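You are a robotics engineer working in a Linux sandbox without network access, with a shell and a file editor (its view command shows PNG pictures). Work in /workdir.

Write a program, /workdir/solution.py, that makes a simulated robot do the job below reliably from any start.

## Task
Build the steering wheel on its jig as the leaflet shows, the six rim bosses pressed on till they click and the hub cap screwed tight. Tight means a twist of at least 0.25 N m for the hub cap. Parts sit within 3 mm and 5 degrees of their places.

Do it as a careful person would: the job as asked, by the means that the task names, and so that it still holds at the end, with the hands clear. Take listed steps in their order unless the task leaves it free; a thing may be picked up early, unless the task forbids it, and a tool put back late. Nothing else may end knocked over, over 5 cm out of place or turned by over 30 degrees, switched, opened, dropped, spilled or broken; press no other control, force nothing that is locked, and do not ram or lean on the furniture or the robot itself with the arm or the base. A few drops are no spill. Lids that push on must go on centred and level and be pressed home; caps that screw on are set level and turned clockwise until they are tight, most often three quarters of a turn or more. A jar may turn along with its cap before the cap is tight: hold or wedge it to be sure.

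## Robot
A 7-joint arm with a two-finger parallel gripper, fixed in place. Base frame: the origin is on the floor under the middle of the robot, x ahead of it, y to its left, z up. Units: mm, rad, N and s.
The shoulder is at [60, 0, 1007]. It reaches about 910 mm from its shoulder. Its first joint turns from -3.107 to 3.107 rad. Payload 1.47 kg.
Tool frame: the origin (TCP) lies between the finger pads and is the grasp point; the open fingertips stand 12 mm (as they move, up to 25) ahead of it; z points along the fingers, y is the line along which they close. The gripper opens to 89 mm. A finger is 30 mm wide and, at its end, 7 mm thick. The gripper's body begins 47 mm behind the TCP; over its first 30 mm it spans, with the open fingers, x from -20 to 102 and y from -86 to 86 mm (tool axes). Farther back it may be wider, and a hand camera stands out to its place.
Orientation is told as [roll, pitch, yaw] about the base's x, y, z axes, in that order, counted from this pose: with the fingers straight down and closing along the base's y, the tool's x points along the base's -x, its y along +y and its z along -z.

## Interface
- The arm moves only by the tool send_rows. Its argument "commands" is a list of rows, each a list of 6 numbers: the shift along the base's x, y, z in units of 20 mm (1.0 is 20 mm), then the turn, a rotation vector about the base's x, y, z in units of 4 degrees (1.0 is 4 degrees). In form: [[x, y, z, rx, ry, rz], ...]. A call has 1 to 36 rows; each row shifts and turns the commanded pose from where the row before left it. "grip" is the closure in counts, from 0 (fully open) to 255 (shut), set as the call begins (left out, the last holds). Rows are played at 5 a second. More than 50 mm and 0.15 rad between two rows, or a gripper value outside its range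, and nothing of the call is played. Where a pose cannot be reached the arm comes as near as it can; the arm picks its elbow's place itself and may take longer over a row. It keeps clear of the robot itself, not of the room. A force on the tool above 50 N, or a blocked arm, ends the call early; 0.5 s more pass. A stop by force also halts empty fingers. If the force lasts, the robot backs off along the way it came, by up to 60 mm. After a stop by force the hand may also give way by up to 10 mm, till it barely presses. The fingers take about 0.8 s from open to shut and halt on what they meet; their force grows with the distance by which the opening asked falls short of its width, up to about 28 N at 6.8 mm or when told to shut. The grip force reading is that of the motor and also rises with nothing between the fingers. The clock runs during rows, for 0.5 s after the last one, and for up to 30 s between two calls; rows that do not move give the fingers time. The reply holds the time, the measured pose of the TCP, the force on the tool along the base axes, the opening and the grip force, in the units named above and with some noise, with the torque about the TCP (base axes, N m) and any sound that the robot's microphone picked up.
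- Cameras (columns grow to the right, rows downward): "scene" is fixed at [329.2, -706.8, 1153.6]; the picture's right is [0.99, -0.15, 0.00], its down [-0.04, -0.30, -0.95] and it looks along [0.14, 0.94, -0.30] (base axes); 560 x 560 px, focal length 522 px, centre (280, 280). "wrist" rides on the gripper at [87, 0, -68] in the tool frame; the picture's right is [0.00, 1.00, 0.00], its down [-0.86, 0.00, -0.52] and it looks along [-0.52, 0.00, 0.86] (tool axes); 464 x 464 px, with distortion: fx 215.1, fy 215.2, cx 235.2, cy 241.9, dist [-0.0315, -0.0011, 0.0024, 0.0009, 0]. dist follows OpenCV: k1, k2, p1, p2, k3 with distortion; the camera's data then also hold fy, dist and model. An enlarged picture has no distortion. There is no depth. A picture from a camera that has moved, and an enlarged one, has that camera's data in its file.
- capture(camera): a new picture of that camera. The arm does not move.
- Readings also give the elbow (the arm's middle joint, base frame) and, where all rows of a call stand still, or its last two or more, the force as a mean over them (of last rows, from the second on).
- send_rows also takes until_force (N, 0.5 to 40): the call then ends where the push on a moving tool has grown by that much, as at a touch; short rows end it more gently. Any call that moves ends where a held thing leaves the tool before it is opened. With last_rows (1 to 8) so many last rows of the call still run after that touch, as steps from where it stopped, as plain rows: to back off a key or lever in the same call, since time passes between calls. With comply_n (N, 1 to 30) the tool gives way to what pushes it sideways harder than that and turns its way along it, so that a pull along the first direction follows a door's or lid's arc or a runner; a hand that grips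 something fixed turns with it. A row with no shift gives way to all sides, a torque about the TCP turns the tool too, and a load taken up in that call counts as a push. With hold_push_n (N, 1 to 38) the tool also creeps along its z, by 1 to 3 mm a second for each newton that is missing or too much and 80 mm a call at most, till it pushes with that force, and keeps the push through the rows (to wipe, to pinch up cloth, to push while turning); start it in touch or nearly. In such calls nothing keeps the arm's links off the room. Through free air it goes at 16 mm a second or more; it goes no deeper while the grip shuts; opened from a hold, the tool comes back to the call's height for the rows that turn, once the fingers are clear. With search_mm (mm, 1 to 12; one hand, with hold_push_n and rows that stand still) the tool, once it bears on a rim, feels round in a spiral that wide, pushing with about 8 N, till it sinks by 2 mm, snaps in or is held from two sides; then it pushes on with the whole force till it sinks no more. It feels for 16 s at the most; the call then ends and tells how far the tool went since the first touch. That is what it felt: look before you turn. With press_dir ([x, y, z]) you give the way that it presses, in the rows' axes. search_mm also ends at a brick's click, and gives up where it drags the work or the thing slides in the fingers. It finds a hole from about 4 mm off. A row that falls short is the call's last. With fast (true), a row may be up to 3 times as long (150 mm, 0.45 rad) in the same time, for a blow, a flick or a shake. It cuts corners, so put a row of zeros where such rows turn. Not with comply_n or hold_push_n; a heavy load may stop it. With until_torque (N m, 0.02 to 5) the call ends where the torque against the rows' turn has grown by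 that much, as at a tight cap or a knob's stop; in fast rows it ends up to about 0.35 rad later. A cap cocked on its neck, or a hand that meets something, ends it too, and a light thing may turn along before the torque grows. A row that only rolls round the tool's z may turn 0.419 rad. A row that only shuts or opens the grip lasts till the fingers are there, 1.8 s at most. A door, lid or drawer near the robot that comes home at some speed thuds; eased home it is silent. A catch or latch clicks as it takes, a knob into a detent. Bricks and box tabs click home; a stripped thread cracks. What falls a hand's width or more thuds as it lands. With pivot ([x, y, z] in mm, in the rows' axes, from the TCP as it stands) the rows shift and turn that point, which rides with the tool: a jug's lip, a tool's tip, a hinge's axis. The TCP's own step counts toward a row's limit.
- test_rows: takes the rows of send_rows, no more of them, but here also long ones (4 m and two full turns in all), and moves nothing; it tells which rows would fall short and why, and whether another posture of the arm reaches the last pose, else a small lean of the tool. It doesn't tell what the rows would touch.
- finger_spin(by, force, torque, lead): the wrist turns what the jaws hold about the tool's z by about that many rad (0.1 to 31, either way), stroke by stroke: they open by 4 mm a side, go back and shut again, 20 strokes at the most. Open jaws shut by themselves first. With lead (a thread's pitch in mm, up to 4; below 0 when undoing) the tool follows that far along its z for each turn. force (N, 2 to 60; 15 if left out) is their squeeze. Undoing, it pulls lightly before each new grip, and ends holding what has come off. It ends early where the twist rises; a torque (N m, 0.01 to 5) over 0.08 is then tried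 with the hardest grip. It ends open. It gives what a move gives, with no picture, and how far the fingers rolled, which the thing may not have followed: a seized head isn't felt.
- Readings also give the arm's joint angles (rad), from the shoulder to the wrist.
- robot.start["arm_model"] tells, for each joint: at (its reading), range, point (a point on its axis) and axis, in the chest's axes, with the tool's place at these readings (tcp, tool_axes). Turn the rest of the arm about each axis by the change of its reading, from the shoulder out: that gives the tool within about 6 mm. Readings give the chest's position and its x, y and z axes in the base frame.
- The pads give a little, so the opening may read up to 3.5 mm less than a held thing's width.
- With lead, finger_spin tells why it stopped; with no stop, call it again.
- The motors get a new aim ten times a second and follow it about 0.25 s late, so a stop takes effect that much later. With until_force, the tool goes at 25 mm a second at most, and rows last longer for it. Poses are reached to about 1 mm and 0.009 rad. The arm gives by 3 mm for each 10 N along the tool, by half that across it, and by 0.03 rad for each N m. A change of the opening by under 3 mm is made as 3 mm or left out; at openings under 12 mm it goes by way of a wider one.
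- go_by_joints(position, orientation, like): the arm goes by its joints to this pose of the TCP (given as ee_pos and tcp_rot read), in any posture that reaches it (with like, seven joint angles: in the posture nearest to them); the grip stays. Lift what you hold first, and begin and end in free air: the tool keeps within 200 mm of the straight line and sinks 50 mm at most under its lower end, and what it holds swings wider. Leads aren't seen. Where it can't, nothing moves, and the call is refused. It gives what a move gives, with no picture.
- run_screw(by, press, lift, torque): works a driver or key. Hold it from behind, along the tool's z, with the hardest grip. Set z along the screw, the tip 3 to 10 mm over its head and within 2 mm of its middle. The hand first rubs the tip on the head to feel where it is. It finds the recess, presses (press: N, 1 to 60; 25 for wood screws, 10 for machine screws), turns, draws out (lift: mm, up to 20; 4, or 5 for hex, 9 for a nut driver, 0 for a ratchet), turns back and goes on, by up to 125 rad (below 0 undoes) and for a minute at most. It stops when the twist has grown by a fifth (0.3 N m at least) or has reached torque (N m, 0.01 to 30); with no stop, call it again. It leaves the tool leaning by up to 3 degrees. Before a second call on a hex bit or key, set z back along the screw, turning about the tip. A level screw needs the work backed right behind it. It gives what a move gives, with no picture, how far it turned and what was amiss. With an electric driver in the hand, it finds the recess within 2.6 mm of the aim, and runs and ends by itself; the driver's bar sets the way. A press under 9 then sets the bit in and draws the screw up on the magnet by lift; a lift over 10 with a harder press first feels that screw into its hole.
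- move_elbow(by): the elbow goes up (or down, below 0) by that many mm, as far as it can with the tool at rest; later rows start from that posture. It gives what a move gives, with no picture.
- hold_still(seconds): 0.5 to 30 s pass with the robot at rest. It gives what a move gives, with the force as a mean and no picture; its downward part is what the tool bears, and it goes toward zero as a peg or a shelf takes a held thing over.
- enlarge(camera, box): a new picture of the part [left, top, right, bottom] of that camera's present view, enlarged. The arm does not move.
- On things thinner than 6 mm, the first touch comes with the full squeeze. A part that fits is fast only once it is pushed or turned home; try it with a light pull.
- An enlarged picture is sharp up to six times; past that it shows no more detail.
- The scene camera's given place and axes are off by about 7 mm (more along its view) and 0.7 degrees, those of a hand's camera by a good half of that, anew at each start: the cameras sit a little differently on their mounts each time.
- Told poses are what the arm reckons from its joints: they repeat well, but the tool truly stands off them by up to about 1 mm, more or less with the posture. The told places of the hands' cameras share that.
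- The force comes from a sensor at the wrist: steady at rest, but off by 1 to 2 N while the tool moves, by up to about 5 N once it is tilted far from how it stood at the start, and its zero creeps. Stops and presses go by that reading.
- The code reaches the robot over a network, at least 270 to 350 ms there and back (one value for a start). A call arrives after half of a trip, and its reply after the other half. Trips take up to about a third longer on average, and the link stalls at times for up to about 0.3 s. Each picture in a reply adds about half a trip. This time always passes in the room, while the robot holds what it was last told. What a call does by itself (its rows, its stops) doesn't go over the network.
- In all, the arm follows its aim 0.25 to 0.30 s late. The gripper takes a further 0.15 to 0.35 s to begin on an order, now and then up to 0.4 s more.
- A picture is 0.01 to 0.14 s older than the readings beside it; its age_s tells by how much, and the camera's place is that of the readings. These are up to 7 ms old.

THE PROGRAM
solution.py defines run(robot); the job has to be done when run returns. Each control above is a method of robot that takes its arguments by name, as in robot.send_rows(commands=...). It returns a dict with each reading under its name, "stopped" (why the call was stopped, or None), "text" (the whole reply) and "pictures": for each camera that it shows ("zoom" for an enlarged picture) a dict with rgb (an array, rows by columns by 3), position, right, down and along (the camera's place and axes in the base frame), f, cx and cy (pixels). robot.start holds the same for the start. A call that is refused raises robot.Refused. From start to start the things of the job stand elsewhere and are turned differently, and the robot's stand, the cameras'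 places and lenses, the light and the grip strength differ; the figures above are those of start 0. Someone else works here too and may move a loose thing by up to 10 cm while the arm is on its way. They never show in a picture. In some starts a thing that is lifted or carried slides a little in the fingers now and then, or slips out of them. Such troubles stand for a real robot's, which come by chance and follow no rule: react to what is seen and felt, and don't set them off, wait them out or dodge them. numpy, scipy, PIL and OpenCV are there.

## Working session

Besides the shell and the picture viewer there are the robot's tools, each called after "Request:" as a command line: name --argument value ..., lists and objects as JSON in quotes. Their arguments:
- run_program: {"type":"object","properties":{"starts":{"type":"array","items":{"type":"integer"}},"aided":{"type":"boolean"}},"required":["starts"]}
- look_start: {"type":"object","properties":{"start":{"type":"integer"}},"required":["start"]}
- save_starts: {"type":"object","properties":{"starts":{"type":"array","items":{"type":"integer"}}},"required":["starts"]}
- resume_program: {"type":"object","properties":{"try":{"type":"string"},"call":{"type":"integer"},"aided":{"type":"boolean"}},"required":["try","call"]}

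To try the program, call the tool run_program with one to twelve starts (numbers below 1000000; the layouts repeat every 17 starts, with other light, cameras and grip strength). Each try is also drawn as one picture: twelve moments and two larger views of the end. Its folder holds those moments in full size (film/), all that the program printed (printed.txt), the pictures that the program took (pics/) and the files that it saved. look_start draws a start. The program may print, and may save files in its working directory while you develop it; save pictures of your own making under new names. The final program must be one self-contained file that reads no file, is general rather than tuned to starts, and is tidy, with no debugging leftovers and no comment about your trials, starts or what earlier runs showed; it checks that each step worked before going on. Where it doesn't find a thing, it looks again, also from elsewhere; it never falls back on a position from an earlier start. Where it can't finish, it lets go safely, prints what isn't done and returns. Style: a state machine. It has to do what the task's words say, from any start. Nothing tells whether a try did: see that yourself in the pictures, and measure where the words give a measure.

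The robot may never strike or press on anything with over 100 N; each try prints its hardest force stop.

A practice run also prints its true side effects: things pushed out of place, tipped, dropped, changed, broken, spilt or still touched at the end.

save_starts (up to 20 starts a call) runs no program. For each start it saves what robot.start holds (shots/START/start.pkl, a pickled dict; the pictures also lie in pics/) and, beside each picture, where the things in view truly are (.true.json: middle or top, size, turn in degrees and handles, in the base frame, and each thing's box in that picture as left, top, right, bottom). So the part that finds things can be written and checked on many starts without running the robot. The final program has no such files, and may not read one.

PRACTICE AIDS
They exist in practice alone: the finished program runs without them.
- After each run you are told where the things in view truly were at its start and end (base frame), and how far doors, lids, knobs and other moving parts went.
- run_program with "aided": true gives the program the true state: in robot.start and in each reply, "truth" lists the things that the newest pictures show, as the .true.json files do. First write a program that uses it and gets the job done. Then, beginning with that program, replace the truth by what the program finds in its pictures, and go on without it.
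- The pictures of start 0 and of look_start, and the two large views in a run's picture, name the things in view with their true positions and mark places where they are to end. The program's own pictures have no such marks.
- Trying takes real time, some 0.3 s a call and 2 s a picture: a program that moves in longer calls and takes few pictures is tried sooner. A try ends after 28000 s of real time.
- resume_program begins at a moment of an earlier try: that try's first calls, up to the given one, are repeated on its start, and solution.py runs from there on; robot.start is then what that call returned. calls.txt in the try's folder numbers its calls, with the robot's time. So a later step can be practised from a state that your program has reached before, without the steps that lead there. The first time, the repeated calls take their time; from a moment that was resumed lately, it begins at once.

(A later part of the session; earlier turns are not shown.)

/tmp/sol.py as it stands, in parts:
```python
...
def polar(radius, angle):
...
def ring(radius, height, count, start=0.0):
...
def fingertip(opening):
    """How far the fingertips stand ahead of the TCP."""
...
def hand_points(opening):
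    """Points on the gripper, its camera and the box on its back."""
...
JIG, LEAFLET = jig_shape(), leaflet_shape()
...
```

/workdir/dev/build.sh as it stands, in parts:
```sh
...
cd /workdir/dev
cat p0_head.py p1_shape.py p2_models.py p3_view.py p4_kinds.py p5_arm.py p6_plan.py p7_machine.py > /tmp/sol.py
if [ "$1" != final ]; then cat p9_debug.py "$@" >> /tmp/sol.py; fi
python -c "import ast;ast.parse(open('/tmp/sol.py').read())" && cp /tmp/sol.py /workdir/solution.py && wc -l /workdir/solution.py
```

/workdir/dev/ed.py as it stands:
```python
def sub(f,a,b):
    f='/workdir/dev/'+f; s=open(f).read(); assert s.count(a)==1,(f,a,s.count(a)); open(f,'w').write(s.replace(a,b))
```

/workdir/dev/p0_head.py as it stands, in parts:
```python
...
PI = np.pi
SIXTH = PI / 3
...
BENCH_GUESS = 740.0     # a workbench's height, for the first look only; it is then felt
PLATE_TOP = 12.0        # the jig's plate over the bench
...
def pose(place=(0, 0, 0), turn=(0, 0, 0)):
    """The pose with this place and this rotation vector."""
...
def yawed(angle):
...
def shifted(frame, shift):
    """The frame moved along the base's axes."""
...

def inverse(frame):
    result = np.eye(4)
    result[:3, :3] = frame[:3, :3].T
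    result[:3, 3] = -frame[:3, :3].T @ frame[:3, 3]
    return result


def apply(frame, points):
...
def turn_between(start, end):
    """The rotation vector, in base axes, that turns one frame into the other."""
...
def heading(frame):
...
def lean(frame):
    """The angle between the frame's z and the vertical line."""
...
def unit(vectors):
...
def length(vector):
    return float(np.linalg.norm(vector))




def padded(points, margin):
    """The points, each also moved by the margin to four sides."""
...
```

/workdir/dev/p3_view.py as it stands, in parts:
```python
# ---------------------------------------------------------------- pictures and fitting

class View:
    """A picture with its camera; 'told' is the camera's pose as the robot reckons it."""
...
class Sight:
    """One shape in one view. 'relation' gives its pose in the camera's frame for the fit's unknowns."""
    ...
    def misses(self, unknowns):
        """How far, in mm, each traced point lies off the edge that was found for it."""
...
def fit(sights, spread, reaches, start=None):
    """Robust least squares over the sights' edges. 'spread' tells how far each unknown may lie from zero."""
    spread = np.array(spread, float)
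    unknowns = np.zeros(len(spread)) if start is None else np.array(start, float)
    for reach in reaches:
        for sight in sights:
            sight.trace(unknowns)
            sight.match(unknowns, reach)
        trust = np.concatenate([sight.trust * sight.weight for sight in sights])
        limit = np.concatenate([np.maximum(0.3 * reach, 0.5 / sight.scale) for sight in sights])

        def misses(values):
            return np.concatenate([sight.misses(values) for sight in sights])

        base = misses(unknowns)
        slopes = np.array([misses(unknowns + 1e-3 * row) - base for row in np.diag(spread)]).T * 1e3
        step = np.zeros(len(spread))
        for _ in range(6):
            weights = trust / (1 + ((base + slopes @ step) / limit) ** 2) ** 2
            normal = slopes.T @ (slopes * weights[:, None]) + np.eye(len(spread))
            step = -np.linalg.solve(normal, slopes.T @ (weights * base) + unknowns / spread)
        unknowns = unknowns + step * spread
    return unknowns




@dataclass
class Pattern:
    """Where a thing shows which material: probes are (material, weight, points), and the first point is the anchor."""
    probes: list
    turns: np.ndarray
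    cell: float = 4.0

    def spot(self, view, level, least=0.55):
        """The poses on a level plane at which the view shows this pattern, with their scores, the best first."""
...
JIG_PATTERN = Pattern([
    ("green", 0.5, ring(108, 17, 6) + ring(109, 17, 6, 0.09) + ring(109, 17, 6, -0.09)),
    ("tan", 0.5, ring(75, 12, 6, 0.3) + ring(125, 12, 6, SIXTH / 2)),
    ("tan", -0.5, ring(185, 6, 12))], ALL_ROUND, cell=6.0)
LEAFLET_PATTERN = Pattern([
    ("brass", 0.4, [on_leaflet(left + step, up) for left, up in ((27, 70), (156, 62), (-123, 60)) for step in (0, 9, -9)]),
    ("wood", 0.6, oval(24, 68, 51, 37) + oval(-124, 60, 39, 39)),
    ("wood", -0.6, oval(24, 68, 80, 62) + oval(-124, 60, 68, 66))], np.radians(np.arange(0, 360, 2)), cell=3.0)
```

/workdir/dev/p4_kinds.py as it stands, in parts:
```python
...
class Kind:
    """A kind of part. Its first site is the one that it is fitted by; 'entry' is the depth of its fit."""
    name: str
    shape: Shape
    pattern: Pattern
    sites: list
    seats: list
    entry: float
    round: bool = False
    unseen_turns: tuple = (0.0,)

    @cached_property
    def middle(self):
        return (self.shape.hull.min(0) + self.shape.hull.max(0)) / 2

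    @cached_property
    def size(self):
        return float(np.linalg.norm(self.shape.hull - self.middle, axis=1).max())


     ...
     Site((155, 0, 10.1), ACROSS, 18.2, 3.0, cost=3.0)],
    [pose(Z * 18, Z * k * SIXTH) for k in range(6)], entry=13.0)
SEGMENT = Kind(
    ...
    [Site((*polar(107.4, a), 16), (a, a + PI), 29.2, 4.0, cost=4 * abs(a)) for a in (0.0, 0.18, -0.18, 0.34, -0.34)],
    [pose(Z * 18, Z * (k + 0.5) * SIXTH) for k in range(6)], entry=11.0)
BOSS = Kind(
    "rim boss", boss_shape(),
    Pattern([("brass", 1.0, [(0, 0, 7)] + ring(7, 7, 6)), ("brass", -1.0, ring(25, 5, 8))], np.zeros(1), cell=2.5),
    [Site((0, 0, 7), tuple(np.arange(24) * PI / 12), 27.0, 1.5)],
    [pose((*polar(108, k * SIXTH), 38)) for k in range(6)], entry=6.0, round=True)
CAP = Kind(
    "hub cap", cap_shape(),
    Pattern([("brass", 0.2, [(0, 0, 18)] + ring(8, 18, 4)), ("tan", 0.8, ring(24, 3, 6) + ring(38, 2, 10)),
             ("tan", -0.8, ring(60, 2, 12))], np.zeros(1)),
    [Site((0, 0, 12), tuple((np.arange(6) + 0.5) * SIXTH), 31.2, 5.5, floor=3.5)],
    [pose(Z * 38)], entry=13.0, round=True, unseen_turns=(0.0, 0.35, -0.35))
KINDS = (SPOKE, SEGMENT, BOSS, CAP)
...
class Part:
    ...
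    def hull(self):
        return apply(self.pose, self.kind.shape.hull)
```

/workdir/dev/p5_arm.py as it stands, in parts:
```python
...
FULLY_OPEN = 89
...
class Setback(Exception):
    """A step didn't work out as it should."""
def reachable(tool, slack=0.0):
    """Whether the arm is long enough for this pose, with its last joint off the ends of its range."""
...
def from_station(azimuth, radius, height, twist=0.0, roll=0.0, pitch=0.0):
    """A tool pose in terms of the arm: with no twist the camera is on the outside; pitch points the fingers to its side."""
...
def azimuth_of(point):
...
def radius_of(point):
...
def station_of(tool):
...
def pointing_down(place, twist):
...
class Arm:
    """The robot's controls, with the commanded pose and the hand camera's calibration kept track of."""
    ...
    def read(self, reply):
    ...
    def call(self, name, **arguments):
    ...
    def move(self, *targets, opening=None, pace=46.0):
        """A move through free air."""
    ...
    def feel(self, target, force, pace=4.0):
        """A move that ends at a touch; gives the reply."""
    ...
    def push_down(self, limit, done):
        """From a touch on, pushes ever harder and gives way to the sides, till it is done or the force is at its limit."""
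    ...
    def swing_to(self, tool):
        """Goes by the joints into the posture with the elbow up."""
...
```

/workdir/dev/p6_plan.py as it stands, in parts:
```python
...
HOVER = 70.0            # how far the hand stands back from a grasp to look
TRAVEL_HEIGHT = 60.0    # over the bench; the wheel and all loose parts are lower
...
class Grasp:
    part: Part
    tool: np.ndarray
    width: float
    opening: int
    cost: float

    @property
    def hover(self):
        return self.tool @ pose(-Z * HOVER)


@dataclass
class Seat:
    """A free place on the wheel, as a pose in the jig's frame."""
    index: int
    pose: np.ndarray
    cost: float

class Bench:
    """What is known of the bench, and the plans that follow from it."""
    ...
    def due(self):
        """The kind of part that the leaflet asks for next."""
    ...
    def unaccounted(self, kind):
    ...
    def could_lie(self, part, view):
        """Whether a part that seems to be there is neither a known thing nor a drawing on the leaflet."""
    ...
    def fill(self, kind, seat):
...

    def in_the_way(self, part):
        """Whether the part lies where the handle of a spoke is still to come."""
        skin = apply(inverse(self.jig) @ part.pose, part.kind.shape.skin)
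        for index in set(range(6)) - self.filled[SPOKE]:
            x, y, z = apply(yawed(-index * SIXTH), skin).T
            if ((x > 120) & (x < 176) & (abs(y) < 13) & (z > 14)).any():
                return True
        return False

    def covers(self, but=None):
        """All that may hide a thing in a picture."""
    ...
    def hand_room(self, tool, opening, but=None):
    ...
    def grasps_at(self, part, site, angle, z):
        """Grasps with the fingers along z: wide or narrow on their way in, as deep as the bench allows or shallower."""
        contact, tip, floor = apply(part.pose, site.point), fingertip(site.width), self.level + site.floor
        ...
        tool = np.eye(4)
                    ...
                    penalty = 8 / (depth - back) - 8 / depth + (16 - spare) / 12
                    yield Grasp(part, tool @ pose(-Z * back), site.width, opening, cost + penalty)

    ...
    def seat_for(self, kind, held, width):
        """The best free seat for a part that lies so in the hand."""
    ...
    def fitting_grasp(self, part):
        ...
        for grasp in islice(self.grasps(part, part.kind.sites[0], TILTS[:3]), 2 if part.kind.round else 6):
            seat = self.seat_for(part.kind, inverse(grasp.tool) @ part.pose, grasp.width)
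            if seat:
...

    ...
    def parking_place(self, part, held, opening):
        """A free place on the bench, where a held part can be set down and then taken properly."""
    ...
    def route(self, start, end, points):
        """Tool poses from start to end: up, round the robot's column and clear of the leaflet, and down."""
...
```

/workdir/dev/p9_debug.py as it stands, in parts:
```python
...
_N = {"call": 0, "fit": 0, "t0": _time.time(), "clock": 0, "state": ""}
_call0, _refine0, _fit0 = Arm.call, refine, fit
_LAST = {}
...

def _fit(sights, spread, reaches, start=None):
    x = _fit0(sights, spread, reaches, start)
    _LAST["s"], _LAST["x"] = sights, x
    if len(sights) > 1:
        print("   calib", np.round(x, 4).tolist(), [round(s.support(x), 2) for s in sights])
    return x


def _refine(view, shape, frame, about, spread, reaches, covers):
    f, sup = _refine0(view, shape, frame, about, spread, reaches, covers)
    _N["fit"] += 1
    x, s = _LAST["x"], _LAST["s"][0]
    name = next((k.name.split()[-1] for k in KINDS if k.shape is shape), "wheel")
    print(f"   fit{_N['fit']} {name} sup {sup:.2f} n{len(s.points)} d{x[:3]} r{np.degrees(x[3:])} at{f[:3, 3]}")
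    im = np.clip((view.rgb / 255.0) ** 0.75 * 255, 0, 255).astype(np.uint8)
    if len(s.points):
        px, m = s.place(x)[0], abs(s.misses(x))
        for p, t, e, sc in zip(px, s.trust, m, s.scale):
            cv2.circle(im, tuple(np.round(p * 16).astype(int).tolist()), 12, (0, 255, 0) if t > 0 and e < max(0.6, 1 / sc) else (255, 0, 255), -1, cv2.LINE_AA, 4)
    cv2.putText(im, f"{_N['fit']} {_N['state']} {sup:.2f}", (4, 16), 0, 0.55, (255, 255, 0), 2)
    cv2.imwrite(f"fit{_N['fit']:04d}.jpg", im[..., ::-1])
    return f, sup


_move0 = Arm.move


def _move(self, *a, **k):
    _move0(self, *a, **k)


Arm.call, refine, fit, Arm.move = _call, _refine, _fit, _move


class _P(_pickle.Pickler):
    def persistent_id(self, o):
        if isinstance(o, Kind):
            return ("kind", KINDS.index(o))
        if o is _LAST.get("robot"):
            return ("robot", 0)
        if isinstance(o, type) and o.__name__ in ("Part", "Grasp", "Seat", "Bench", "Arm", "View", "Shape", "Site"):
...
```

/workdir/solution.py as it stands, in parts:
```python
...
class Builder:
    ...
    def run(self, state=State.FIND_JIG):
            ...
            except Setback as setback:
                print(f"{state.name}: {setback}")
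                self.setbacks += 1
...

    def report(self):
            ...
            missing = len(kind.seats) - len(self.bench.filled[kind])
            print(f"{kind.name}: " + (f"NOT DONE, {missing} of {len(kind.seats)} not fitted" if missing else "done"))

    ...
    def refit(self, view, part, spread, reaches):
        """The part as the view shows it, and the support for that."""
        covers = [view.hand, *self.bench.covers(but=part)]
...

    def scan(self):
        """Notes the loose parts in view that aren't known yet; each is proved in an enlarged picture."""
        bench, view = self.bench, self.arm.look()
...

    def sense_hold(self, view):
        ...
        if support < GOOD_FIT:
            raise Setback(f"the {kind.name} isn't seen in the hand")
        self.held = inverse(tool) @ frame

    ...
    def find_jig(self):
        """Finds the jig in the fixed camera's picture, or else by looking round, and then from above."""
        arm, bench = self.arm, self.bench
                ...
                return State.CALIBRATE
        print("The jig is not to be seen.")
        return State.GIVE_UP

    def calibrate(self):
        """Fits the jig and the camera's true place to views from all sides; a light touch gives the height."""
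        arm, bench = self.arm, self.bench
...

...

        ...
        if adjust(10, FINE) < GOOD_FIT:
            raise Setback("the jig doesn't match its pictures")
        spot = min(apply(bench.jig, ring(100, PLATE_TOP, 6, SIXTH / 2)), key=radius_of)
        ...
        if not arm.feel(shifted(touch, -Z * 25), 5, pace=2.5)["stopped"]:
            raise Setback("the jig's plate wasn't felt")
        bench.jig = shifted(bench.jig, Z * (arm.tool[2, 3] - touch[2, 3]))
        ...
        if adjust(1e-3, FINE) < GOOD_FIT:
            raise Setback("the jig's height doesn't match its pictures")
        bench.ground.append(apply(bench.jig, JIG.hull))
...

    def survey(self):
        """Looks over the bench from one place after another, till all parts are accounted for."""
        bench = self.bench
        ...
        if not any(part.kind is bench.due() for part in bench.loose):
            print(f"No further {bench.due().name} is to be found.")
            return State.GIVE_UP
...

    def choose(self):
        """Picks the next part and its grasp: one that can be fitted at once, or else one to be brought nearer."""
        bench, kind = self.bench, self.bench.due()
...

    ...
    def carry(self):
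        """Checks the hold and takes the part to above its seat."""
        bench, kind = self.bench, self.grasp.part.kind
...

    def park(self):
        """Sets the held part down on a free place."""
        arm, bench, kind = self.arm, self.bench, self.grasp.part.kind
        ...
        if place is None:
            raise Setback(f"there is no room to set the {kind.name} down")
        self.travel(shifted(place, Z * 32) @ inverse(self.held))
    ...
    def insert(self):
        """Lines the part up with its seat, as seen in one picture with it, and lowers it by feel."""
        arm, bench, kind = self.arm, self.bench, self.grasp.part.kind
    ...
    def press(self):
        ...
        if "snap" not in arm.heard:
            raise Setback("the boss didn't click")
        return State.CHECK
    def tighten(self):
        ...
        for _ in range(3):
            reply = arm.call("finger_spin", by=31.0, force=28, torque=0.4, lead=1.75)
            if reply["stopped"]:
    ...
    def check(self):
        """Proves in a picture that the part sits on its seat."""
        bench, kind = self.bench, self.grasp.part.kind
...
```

View /tmp/m.png

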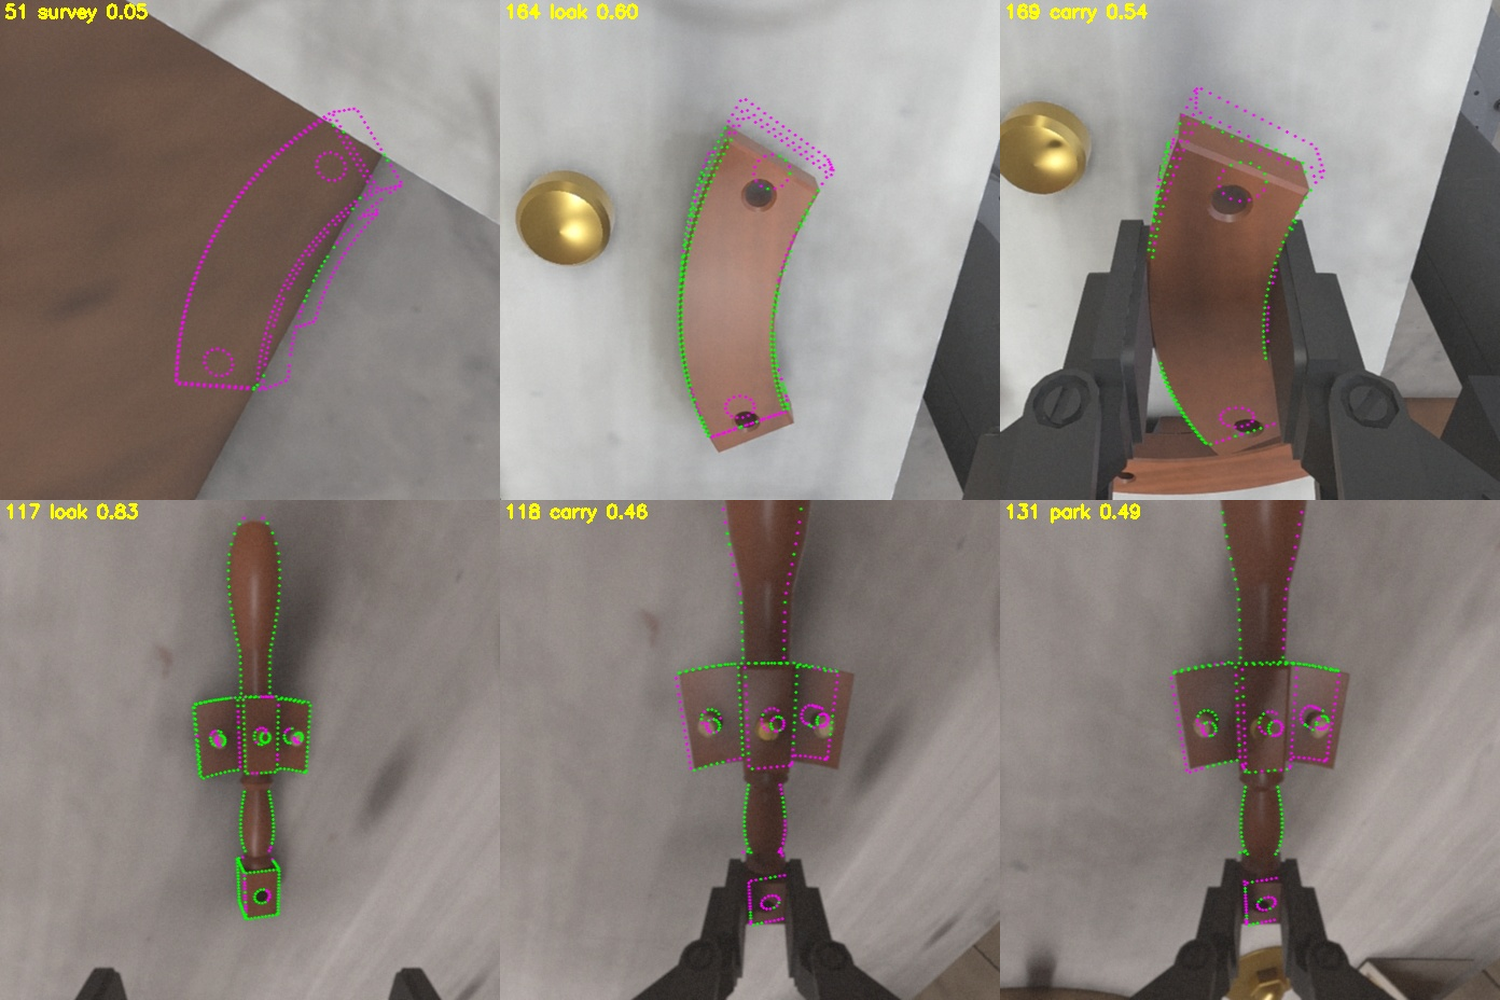

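```bash
cd /workdir/dev; cp -r /workdir/dev /workdir/bak1; python - <<'E'
from ed import sub
sub('p3_view.py','''    return unknowns




@dataclass''','''    return unknowns


def refine(views, shape, frame, about, spread, reaches, covers):
    """Fits a shape's pose by shifts and turns in the frame 'about'; gives the pose and its least support."""
    local = inverse(about) @ frame
    sights = [Sight(view, shape, lambda x, camera=inverse(view.camera) @ about: camera @ pose(x[:3], x[3:]) @ local,
                    [view.hand, *covers]) for view in views]
    x = fit(sights, spread, reaches)
    return about @ pose(x[:3], x[3:]) @ local, min(sight.support(x) for sight in sights)


@dataclass''')
sub('p4_kinds.py','''    """A kind of part. Its first site is the one that it is fitted by; 'entry' is the depth of its fit."""''',
'''    """A kind of part. It is fitted by its first site and 'entry' deep; 'doubts' are moves that change its looks little."""''')
sub('p4_kinds.py','''    unseen_turns: tuple = (0.0,)''','''    doubts: tuple = ()''')
sub('p4_kinds.py','''for k in range(6)], entry=13.0)''','''for k in range(6)], entry=13.0,
    doubts=tuple(pose(X * shift) for shift in (4, -4)))''')
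sub('p4_kinds.py','''for k in range(6)], entry=11.0)''','''for k in range(6)], entry=11.0,
    doubts=tuple(yawed(turn) for turn in (0.04, -0.04, 0.08, -0.08)))''')
sub('p4_kinds.py','''unseen_turns=(0.0, 0.35, -0.35))''','''doubts=tuple(yawed(turn) for turn in (0.25, 0.5, -0.25)))''')
sub('p4_kinds.py','''        return apply(self.pose, self.kind.shape.hull)
''','''        return apply(self.pose, self.kind.shape.hull)


LYING = (10, 10, 1e-3, 1e-5, 1e-5, 0.2)         # how freely a pose is fitted: shifts, then turns
ANYHOW = (5, 5, 5, 0.1, 0.1, 0.1)
IN_HAND = (4, 1.5, 4, 0.08, 0.15, 0.05)
IN_PLACE = (1.5, 1.5, 1e-3, 1e-5, 1e-5, 0.005)
COARSE, FINE = (8, 5, 3, 2, 1.2, 0.8), (3, 2, 1.2, 0.8)
POOR_FIT, FAIR_FIT, GOOD_FIT, SURE_FIT = 0.45, 0.6, 0.78, 0.9


def locate(views, kind, guesses, about, spread, covers=()):
    """The part's pose that fits the views best, and its support. The first guess wins where others are no better."""
    def improved(best, frame, reaches):
        other = refine(views, kind.shape, frame, about, spread, reaches, covers)
        return other if other[1] > best[1] + 0.02 else best

    best = refine(views, kind.shape, guesses[0], about, spread, FINE[1:], covers)
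    for count, guess in enumerate(guesses):
        if best[1] < (GOOD_FIT if count else SURE_FIT):
            best = improved(best, guess, COARSE[1:] if count else COARSE)
    for doubt in kind.doubts:
        if 0.35 < best[1] < SURE_FIT:
            best = improved(best, best[0] @ doubt, FINE)
    return best
''')
sub('p6_plan.py','''    @property
    def hover(self):
        return self.tool @ pose(-Z * HOVER)
''','''    @property
    def hover(self):
        return self.tool @ pose(-Z * HOVER)

    def holds(self, tool):
        """How the part may lie in the hand that has closed at this pose: as it lay, or turned square to the pads."""
        held = inverse(tool) @ self.part.pose
        line = held[:3, :3] @ (*polar(1.0, self.angle + PI / 2), 0)
        turn = np.cross(line, Y * np.sign(line[1]))
        return [held, turned_about(apply(held, self.site.point), unit(turn) * np.arcsin(length(turn))) @ held]
''')
sub('p6_plan.py','''    tool: np.ndarray
    width: float
    opening: int''','''    site: Site
    angle: float
    tool: np.ndarray
    opening: int''')
sub('p6_plan.py','Grasp(part, tool @ pose(-Z * back), site.width, opening, cost + penalty)','Grasp(part, site, angle, tool @ pose(-Z * back), opening, cost + penalty)')
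sub('p6_plan.py','@ part.pose, grasp.width)','@ part.pose, grasp.site.width)')
sub('p6_plan.py','''    def in_the_way(self, part):''','''    def forget_near(self, place):
        self.loose = [part for part in self.loose if length((part.middle - place)[:2]) > 150 + part.kind.size]

    def in_the_way(self, part):''')
sub('p0_head.py','''def inverse(frame):''','''def turned_about(point, turn):
    return pose(point, turn) @ pose(-point)


def inverse(frame):''')
sub('p0_head.py','''    return float(np.linalg.norm(vector))



''','''    return float(np.linalg.norm(vector))

''')
E
sed -i 's/g\.width/g.site.width/g' dry.py p9_debug.py
cat > p7_machine.py <<'E'


# ---------------------------------------------------------------- the state machine

class State(Enum):
    FIND_JIG = auto()
    CALIBRATE = auto()
    SURVEY = auto()
    CHOOSE = auto()
    LOOK = auto()
    GRIP = auto()
    CARRY = auto()
    PARK = auto()
    INSERT = auto()
    TIGHTEN = auto()
    CHECK = auto()
    PRESS = auto()
    INSPECT = auto()
    RECOVER = auto()
    GIVE_UP = auto()
    DONE = auto()


PINCH = Z * 17.0        # where the pads hold a part, in the tool frame
SLIDES = [pose((x, 0, z)) @ turned_about(PINCH, Y * turn)
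          for turn in (0, 0.15, -0.15, 0.35, -0.35) for x, z in ((0, 0), (0, 6), (6, 0), (-6, 0))][1:]
MOST_SETBACKS = 40


class Builder:
    def __init__(self, robot):
        self.arm, self.bench = Arm(robot), Bench()
        self.calibrated = False
        self.setbacks = self.retries = 0
        self.grasp = self.held = self.seat = None
        self.fetching = False
        self.trouble = None

    def run(self, state=State.FIND_JIG):
        while state is not State.DONE:
            try:
                state = getattr(self, state.name.lower())()
            except Setback as setback:
                print(f"{state.name}: {setback}")
                self.setbacks += 1
                if state is State.GIVE_UP:
                    break
                state = State.RECOVER if self.setbacks <= MOST_SETBACKS else State.GIVE_UP
        self.report()

    def report(self):
        for kind in KINDS:
            missing = len(kind.seats) - len(self.bench.filled[kind])
            print(f"{kind.name}: " + (f"NOT DONE, {missing} of {len(kind.seats)} not fitted" if missing else "done"))

    # ---- helpers

    @property
    def kind(self):
        return self.grasp.part.kind

    @property
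    def held_part(self):
        return Part(self.kind, self.arm.tool @ self.held)

    @property
    def seated_part(self):
        return Part(self.kind, self.bench.jig @ self.seat.pose)

    @property
    def holding(self):
        return self.held is not None and self.arm.opening > 0.5 * self.grasp.site.width

    def travel(self, tool, opening=None):
        points = hand_points(round(max(self.arm.opening, opening or 0)))
        if self.held is not None:
            points = np.vstack([points, apply(self.held, self.kind.shape.hull)])
        self.arm.move(*self.bench.route(self.arm.aim, tool, points), opening=opening)

    def viewpoint(self, place, distance, turn=0.0):
        """A tool pose from which the camera looks at this place, from as steeply above as the arm can."""
        for pitch in (0.3, 0.5, 0.7, 0.9, 1.1):
            tool = from_station(azimuth_of(place), radius_of(place), place[2], turn, pitch=pitch)
            tool = tool @ pose(-apply(self.arm.mount, Z * distance))
            if reachable(tool) and self.bench.hand_room(tool, FULLY_OPEN) > 10:
                return tool
        return None

    def refit(self, view, part, spread=LYING):
        """The part as the view shows it, and the support for that."""
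        frame, support = locate([view], part.kind, [part.pose], pose(part.middle), spread, self.bench.covers(but=part))
        if part.kind is BOSS:
            frame = frame @ yawed(azimuth_of(frame[:3, 3]) - heading(frame))
        return Part(part.kind, frame), support

    def scan(self):
        """Notes the loose parts in view that aren't known yet; each is proved in an enlarged picture."""
        bench, view = self.bench, self.arm.look()
        found = [(score, Part(kind, frame)) for kind in KINDS if bench.unaccounted(kind)
                 for score, frame in kind.pattern.spot(view, bench.level, 0.65)]
        found = [part for _, part in sorted(found, key=lambda pair: -pair[0]) if bench.could_lie(part, view)]
        while found:
            rivals = [part for part in found if length(part.middle - found[0].middle) < 0.6 * found[0].kind.size]
            close = self.arm.look(padded(np.vstack([part.hull for part in rivals[:4]]), 10))
            best, support = None, 0.0
            for part in rivals[:4]:
                if support < GOOD_FIT:
                    best, support = max((best, support), self.refit(close, part), key=lambda pair: pair[1])
            if support > FAIR_FIT + 0.05:
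                bench.loose.append(best)
                bench.ground.append(best.hull)
            found = [part for part in found if part not in rivals and bench.could_lie(part, view)]

    def sense_hold(self, view=None):
        """Measures anew how the part lies in the hand, and tells whether it was seen there."""
        if not self.holding:
            raise Setback(f"the {self.kind.name} has slipped out of the hand")
        view = view or self.arm.look(padded(self.held_part.hull, 10))
        holds = [self.held, self.grasp.holds(view.tool @ self.held @ inverse(self.held))[1]]
        holds = [self.held, self.grasp.squared(self.held)] + [slide @ self.held for slide in SLIDES]
        frame, support = locate([view], self.kind, [view.tool @ held for held in holds], view.tool @ pose(PINCH), IN_HAND)
        if support > FAIR_FIT:
            self.held = inverse(view.tool) @ frame
        return support > FAIR_FIT

    def lower(self, target, force):
        """Lowers the held part by feel, also past touches that it slides off; gives how far it stays short."""
        arm = self.arm
        for _ in range(4):
            before = arm.tool[2, 3]
            touched = arm.feel(shifted(target, -Z * 3), force, pace=1.5)["stopped"]
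            gap = arm.tool[2, 3] - target[2, 3]
            if not touched or gap < 1 or before - arm.tool[2, 3] < 0.7:
                break
        return gap

    def let_go(self):
        self.arm.grip(self.grasp.site.width + 14)
        self.held = None
        self.arm.move(self.arm.aim @ pose(-Z * 12), self.arm.aim @ pose(-Z * HOVER))

    # ---- states

    def find_jig(self):
        """Finds the jig in the fixed camera's picture, or else by looking round, and then from above."""
        arm, bench = self.arm, self.bench
        scene = View(arm.call("capture", camera="scene")["pictures"]["scene"])
        rough = [frame for _, frame in JIG_PATTERN.spot(scene, BENCH_GUESS)[:1]]
        azimuths = [azimuth_of(frame[:3, 3]) for frame in rough]
        for azimuth in azimuths + [azimuth_of(arm.tool[:3, 3]) + turn for turn in (0, 0.6, -0.6, 1.2, -1.2)]:
            arm.swing_to(from_station(azimuth, 400, BENCH_GUESS + 300, pitch=0.3))
            found = JIG_PATTERN.spot(arm.look(), BENCH_GUESS, 0.7)
            if found:
                bench.jig = found[0][1]
                for _, leaflet in LEAFLET_PATTERN.spot(scene, BENCH_GUESS)[:len(rough)]:
                    bench.leaflet = shifted(leaflet, (bench.jig - rough[0])[:3, 3])
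                return State.CALIBRATE
        print("The jig is not to be seen.")
        return State.GIVE_UP

    def calibrate(self):
        """Fits the jig and the camera's true place to views from all sides; a light touch gives the height."""
        arm, bench = self.arm, self.bench
        views = []
        for twist in (2.4, 1.2, 0.0, -1.2, -2.4):
            self.travel(pointing_down(bench.jig[:3, 3] + Z * 140, twist) @ pose(X * 15), FULLY_OPEN)
            views.append(arm.look(apply(bench.jig, JIG.hull)))

        def adjust(height_spread, reaches):
            jig, correction = bench.jig, arm.correction
            sights = [Sight(view, JIG, lambda x, told=view.told: inverse(told @ correction @ pose(x[4:7], x[7:]))
                            @ jig @ pose(x[:3], Z * x[3]), [view.hand]) for view in views]
            x = fit(sights, (15, 15, height_spread, 0.1, 6, 6, 6, 0.012, 0.012, 0.012), reaches)
            bench.jig, arm.correction = jig @ pose(x[:3], Z * x[3]), correction @ pose(x[4:7], x[7:])
            for view in views:
                view.camera = view.told @ arm.correction
            return min(sight.support(x) for sight in sights)

        adjust(10, (14, 10, 7, 5, 3))
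        if adjust(10, FINE) < POOR_FIT:
            raise Setback("the jig doesn't match its pictures")
        spot = min(apply(bench.jig, ring(100, PLATE_TOP, 6, SIXTH / 2)), key=radius_of)
        touch = pointing_down(spot + Z * fingertip(0), 0.0)
        self.travel(shifted(touch, Z * 60), 0)
        arm.move(shifted(touch, Z * 25))
        if not arm.feel(shifted(touch, -Z * 25), 5, pace=2.5)["stopped"]:
            raise Setback("the jig's plate wasn't felt")
        bench.jig = shifted(bench.jig, Z * (arm.tool[2, 3] - touch[2, 3]))
        adjust(1e-3, COARSE)
        if adjust(1e-3, FINE) < FAIR_FIT:
            raise Setback("the jig's height doesn't match its pictures")
        bench.ground.append(apply(bench.jig, JIG.hull))
        self.travel(from_station(azimuth_of(bench.jig[:3, 3]), 420, bench.level + 300, pitch=0.85), FULLY_OPEN)
        for _, leaflet in LEAFLET_PATTERN.spot(arm.look(), bench.level, 0.6)[:1]:
            bench.leaflet = leaflet
        self.calibrated = True
        return State.SURVEY

    def survey(self):
        """Looks over the bench from one place after another, till all parts are accounted for."""
        bench = self.bench
        middle = azimuth_of(bench.jig[:3, 3])
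        stations = [(turn, 450, 310, 0.4) for turn in (0, 0.45, 0.9, -0.45, -0.9)]
        stations += [(turn, 350, 260, 0.0) for turn in (-1.3, -0.8, 0, 0.8, 1.3)]
        stations += [(turn, 520, 260, 0.65) for turn in (0.9, 0.5, -0.5, -0.9)]
        tools = [from_station(middle + turn, radius, bench.level + height, pitch=pitch)
                 for turn, radius, height, pitch in stations]
        if self.trouble is not None:
            tools.sort(key=lambda tool: length(tool[:3, 3] - self.trouble))
            tools[:0] = [self.viewpoint(self.trouble, 330, turn) for turn in (0.0, 0.8, -0.8)]
        for tool in tools:
            if tool is not None and any(map(bench.unaccounted, KINDS)):
                self.travel(tool, FULLY_OPEN)
                self.scan()
        self.trouble = None
        if not any(part.kind is bench.due() for part in bench.loose):
            print(f"No further {bench.due().name} is to be found.")
            return State.GIVE_UP
        return State.CHOOSE

    def choose(self):
        """Picks the next part and its grasp: one that can be fitted at once, or else one to be brought nearer."""
        bench, kind = self.bench, self.bench.due()
        if kind is None:
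            return State.INSPECT
        parts = [part for part in bench.loose if part.kind is kind]
        if not parts:
            return State.SURVEY
        blocking = [part for part in bench.loose if bench.in_the_way(part)]
        for candidates, self.fetching in (([p for p in blocking if p in parts], False), (blocking, True),
                                          (parts, False), (parts, True)):
            plan = bench.fetching_grasp if self.fetching else bench.fitting_grasp
            grasp = min(filter(None, map(plan, candidates)), key=lambda grasp: grasp.cost, default=None)
            if grasp:
                self.grasp, self.retries = grasp, 0
                return State.LOOK
        print(f"No {kind.name} can be gripped.")
        return State.GIVE_UP

    def look(self):
        """Measures the chosen part from close by."""
        bench, grasp = self.bench, self.grasp
        self.travel(grasp.hover, FULLY_OPEN)
        part, support = self.refit(self.arm.look(padded(grasp.part.hull, 10)), grasp.part)
        if support < FAIR_FIT:
            raise Setback(f"the {part.kind.name} isn't where it was")
        change = np.linalg.norm(part.hull - grasp.part.hull, axis=1).max()
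        grasp.tool = part.pose @ inverse(grasp.part.pose) @ grasp.tool
        grasp.part.pose = part.pose
        fits = reachable(grasp.tool, 2) and bench.hand_room(grasp.tool, grasp.opening, grasp.part) > 1.5
        return State.GRIP if fits and change < 8 else State.CHOOSE

    def grip(self):
        """Goes down round the part by feel, if it still lies there, closes and lifts."""
        arm, grasp, name = self.arm, self.grasp, self.kind.name
        arm.move(grasp.tool @ pose(-Z * 30), opening=grasp.opening, pace=14)
        part, support = self.refit(arm.look(padded(grasp.part.hull, 10)), grasp.part)
        if support < POOR_FIT or length(part.middle - grasp.part.middle) > 4:
            raise Setback(f"the {name} has been moved")
        if arm.feel(grasp.tool, 6)["stopped"] and length((arm.tool - grasp.tool)[:3, 3]) > 2.5:
            raise Setback(f"the fingers met something on their way to the {name}")
        self.held = inverse(arm.tool) @ grasp.part.pose
        arm.grip(0)
        if abs(arm.opening - grasp.site.width) > 4:
            self.held = None
            raise Setback(f"the fingers closed to {arm.opening:.0f} mm, which is not on the {name}")
        self.bench.loose.remove(grasp.part)
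        arm.move(shifted(arm.aim, Z * 8), shifted(arm.aim, Z * 32), pace=12)
        return State.CARRY

    def carry(self):
        """Checks the hold and takes the part to above its seat."""
        bench = self.bench
        if not self.sense_hold() or self.fetching:
            return State.PARK
        self.seat = bench.seat_for(self.kind, self.held, self.grasp.site.width)
        if self.seat is None:
            return State.PARK
        goal = self.seated_part.pose
        self.travel(shifted(goal, Z * (bench.level + TRAVEL_HEIGHT - goal[2, 3])) @ inverse(self.held))
        return State.INSERT

    def park(self):
        """Sets the held part down on a free place."""
        arm, bench, kind = self.arm, self.bench, self.kind
        place = bench.parking_place(self.held_part, self.held, round(self.grasp.site.width + 14))
        if place is None:
            raise Setback(f"there is no room to set the {kind.name} down")
        self.travel(shifted(place, Z * 32) @ inverse(self.held))
        self.sense_hold()
        arm.move(shifted(place, Z * 28) @ inverse(self.held))
        self.lower(place @ inverse(self.held), 6)
        self.let_go()
        self.grasp.part.pose = place
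        arm.grip(FULLY_OPEN)
        part, support = self.refit(arm.look(padded(self.grasp.part.hull, 12)), self.grasp.part)
        if support < FAIR_FIT:
            raise Setback(f"the {kind.name} isn't seen where it was set down")
        bench.loose.append(part)
        return State.CHOOSE

    def insert(self):
        """Lines the part up with its seat, as seen in one picture with it, and lowers it by feel."""
        arm, bench, kind, seated = self.arm, self.bench, self.kind, self.seated_part
        arm.heard = ""
        for _ in range(4):
            view = arm.look(padded(np.vstack([self.held_part.hull, seated.hull]), max(40 - kind.size / 2, 10)))
            before = self.held_part
            if not self.sense_hold(view):
                raise Setback(f"the {kind.name} isn't seen in the hand")
            if np.linalg.norm(self.held_part.hull - before.hull, axis=1).max() > 4:
                raise Setback(f"the {kind.name} has slid in the hand")
            jig, support = refine([view], bench.wheel, bench.jig, pose(seated.middle), IN_PLACE, FINE[1:],
                                  [(kind.shape, self.held_part.pose, 1.5)])
            above = shifted((jig if support > 0.35 else bench.jig) @ self.seat.pose, Z * (kind.entry + 4))
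            miss = np.linalg.norm((self.held_part.hull - Part(kind, above).hull) * (1, 1, 0.4), axis=1).max()
            target = above @ inverse(self.held)
            arm.move(shifted(target, Z * max(arm.aim[2, 3] - target[2, 3] - 6, 0)), target, pace=10)
            if miss < 1.5:
                break
        gap = self.lower(shifted(target, -Z * (kind.entry + 4 - kind.proud)), 10)
        print("gap", gap)
        if not self.holding or gap > 2.5:
            raise Setback(f"the {kind.name} stays {gap:.1f} mm over its seat")
        if kind is CAP:
            return State.TIGHTEN
        self.let_go()
        return State.CHECK

    def tighten(self):
        """Screws the cap on till the twist stops the wrist."""
        arm = self.arm
        for _ in range(4):
            stopped = arm.call("finger_spin", by=31.0, force=28, torque=0.4, lead=1.75)["stopped"]
            if stopped:
                break
        arm.aim = arm.tool
        self.let_go()
        arm.move(pointing_down(arm.aim[:3, 3], 0.0))
        if "torque" not in str(stopped):
            raise Setback(f"the cap didn't come tight: {stopped}")
        return State.CHECK

    def check(self):
        """Proves in a picture that the part sits on its seat."""
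        seated = self.grasp.part = self.seated_part
        self.arm.grip(FULLY_OPEN)
        part, support = self.refit(self.arm.look(padded(seated.hull, 8)), seated, ANYHOW)
        off = part.middle - seated.middle
        if support < POOR_FIT or length(off[:2]) > 3.5 or abs(off[2]) > 4.5 or lean(part.pose) > 0.08:
            raise Setback(f"the {self.kind.name} isn't seen on its seat")
        if self.kind is BOSS and "snap" not in self.arm.heard:
            return State.PRESS
        self.bench.fill(self.kind, self.seat)
        return State.CHOOSE

    def press(self):
        """Presses the boss home with the closed fingertips."""
        arm = self.arm
        touch = pointing_down(self.seated_part.hull.max(0) * Z + self.seated_part.middle * (1, 1, 0) + Z * fingertip(0),
                              station_of(arm.aim)[3])
        arm.move(shifted(touch, Z * 10), opening=0, pace=10)
        arm.feel(shifted(touch, -Z * 4), 4, pace=2)
        arm.push_down(44, lambda: "snap" in arm.heard)
        arm.move(shifted(touch, Z * 60))
        if "snap" not in arm.heard:
            raise Setback("the boss didn't click")
        self.bench.fill(BOSS, self.seat)
        return State.CHOOSE

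    def inspect(self):
        self.travel(from_station(azimuth_of(self.bench.jig[:3, 3]), 400, self.bench.level + 220, pitch=0.3), FULLY_OPEN)
        self.arm.look(apply(self.bench.jig, self.bench.wheel.hull))
        return State.DONE

    def recover(self):
        """Lifts clear, then tries again with a part that is still held, or looks anew where things went wrong."""
        arm, bench = self.arm, self.bench
        arm.aim = arm.tool
        if not self.calibrated:
            arm.move(shifted(arm.aim, Z * 80))
            return State.FIND_JIG
        if self.holding:
            arm.move(shifted(arm.aim, Z * max(bench.level + TRAVEL_HEIGHT - self.held_part.hull[:, 2].min(), 0)), pace=12)
            self.retries += 1
            return State.CARRY if self.retries < 3 else State.PARK
        if self.grasp:
            self.trouble = (self.grasp.part if self.held is None else self.held_part).middle * (1, 1, 0) + Z * bench.level
            bench.forget_near(self.trouble)
            self.held = None
            arm.grip(max(arm.opening + 10, self.grasp.opening))
            arm.move(arm.aim @ pose(-Z * 40))
        return State.SURVEY

    def give_up(self):
        """Sets down what is held and takes the hand away."""
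        return State.DONE


def run(robot):
    Builder(robot).run()
E
python - <<'E'
from ed import sub
sub('p7_machine.py','''        holds = [self.held, self.grasp.holds(view.tool @ self.held @ inverse(self.held))[1]]
''','')
sub('p6_plan.py','''    def holds(self, tool):
        """How the part may lie in the hand that has closed at this pose: as it lay, or turned square to the pads."""
        held = inverse(tool) @ self.part.pose
''','''    def squared(self, held):
        """How a part that lay so between the open fingers lies once the pads have turned it square."""
''')
sub('p6_plan.py','''return [held, turned_about(apply(held, self.site.point), unit(turn) * np.arcsin(length(turn))) @ held]''','''return turned_about(apply(held, self.site.point), unit(turn) * np.arcsin(length(turn))) @ held''')
sub('p4_kinds.py','''    round: bool = False
''','''    proud: float = 0.0
    round: bool = False
''')
sub('p4_kinds.py','entry=6.0, round=True','entry=6.0, proud=2.0, round=True')
sub('p4_kinds.py','entry=13.0, round=True','entry=13.0, proud=7.0, round=True')
s=open('p9_debug.py').read()
a=s.index('def _fit(');b=s.index('_move0 = Arm.move')
s=s[:a]+'''def _fit(sights, spread, reaches, start=None):
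    x = _fit0(sights, spread, reaches, start)
    _LAST["s"], _LAST["x"] = sights, x
    if len(x) > 6:
        print("   calib", np.round(x, 4).tolist(), [round(s.support(x), 2) for s in sights])
    return x


def _draw(name, f, sup, x, sights, note=""):
    _N["fit"] += 1
    print(f"   fit{_N['fit']} {name} sup {sup:.2f} n{len(sights[0].points)} {note} at{f[:3, 3]} h{np.degrees(heading(f)):.0f} up{f[2, 2]:.3f}")
    ims = []
    for s in sights:
        im = np.clip((s.view.rgb / 255.0) ** 0.75 * 255, 0, 255).astype(np.uint8)
        if len(s.points):
            px, m = s.place(x)[0], abs(s.misses(x))
            for p, t, e, sc in zip(px, s.trust, m, s.scale):
                cv2.circle(im, tuple(np.round(p * 16).astype(int).tolist()), 12, (0, 255, 0) if t > 0 and e < max(0.6, 1 / sc) else (255, 0, 255), -1, cv2.LINE_AA, 4)
        cv2.putText(im, f"{_N['fit']} {_N['state']} {sup:.2f}", (4, 16), 0, 0.55, (255, 255, 0), 2)
        ims.append(im)
    cv2.imwrite(f"fit{_N['fit']:04d}.jpg", np.hstack(ims)[..., ::-1])


def _refine(views, shape, frame, about, spread, reaches, covers):
    f, sup = _refine0(views, shape, frame, about, spread, reaches, covers)
    x = _LAST["x"]
    if any(k.shape is shape for k in KINDS):
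        _LAST.setdefault("tries", []).append((f, sup, x, _LAST["s"]))
    else:
        _draw("wheel", f, sup, x, _LAST["s"], f"d{x[:3]} r{np.degrees(x[3:])}")
    return f, sup


_locate0 = locate


def locate(views, kind, guesses, about, spread, covers=()):
    _LAST["tries"] = []
    f, sup = _locate0(views, kind, guesses, about, spread, covers)
    i = next(i for i, t in enumerate(_LAST["tries"]) if t[0] is f)
    d = inverse(about) @ f @ inverse(guesses[0]) @ about
    _draw(kind.name.split()[-1], f, sup, *_LAST["tries"][i][2:], f"try{i}/{len(_LAST['tries'])} d{d[:3, 3]} r{np.degrees(turn_between(np.eye(4), d))}")
    return f, sup


'''+s[b:]
open('p9_debug.py','w').write(s)
E
./build.sh
```

```text
1622 /workdir/solution.py
```

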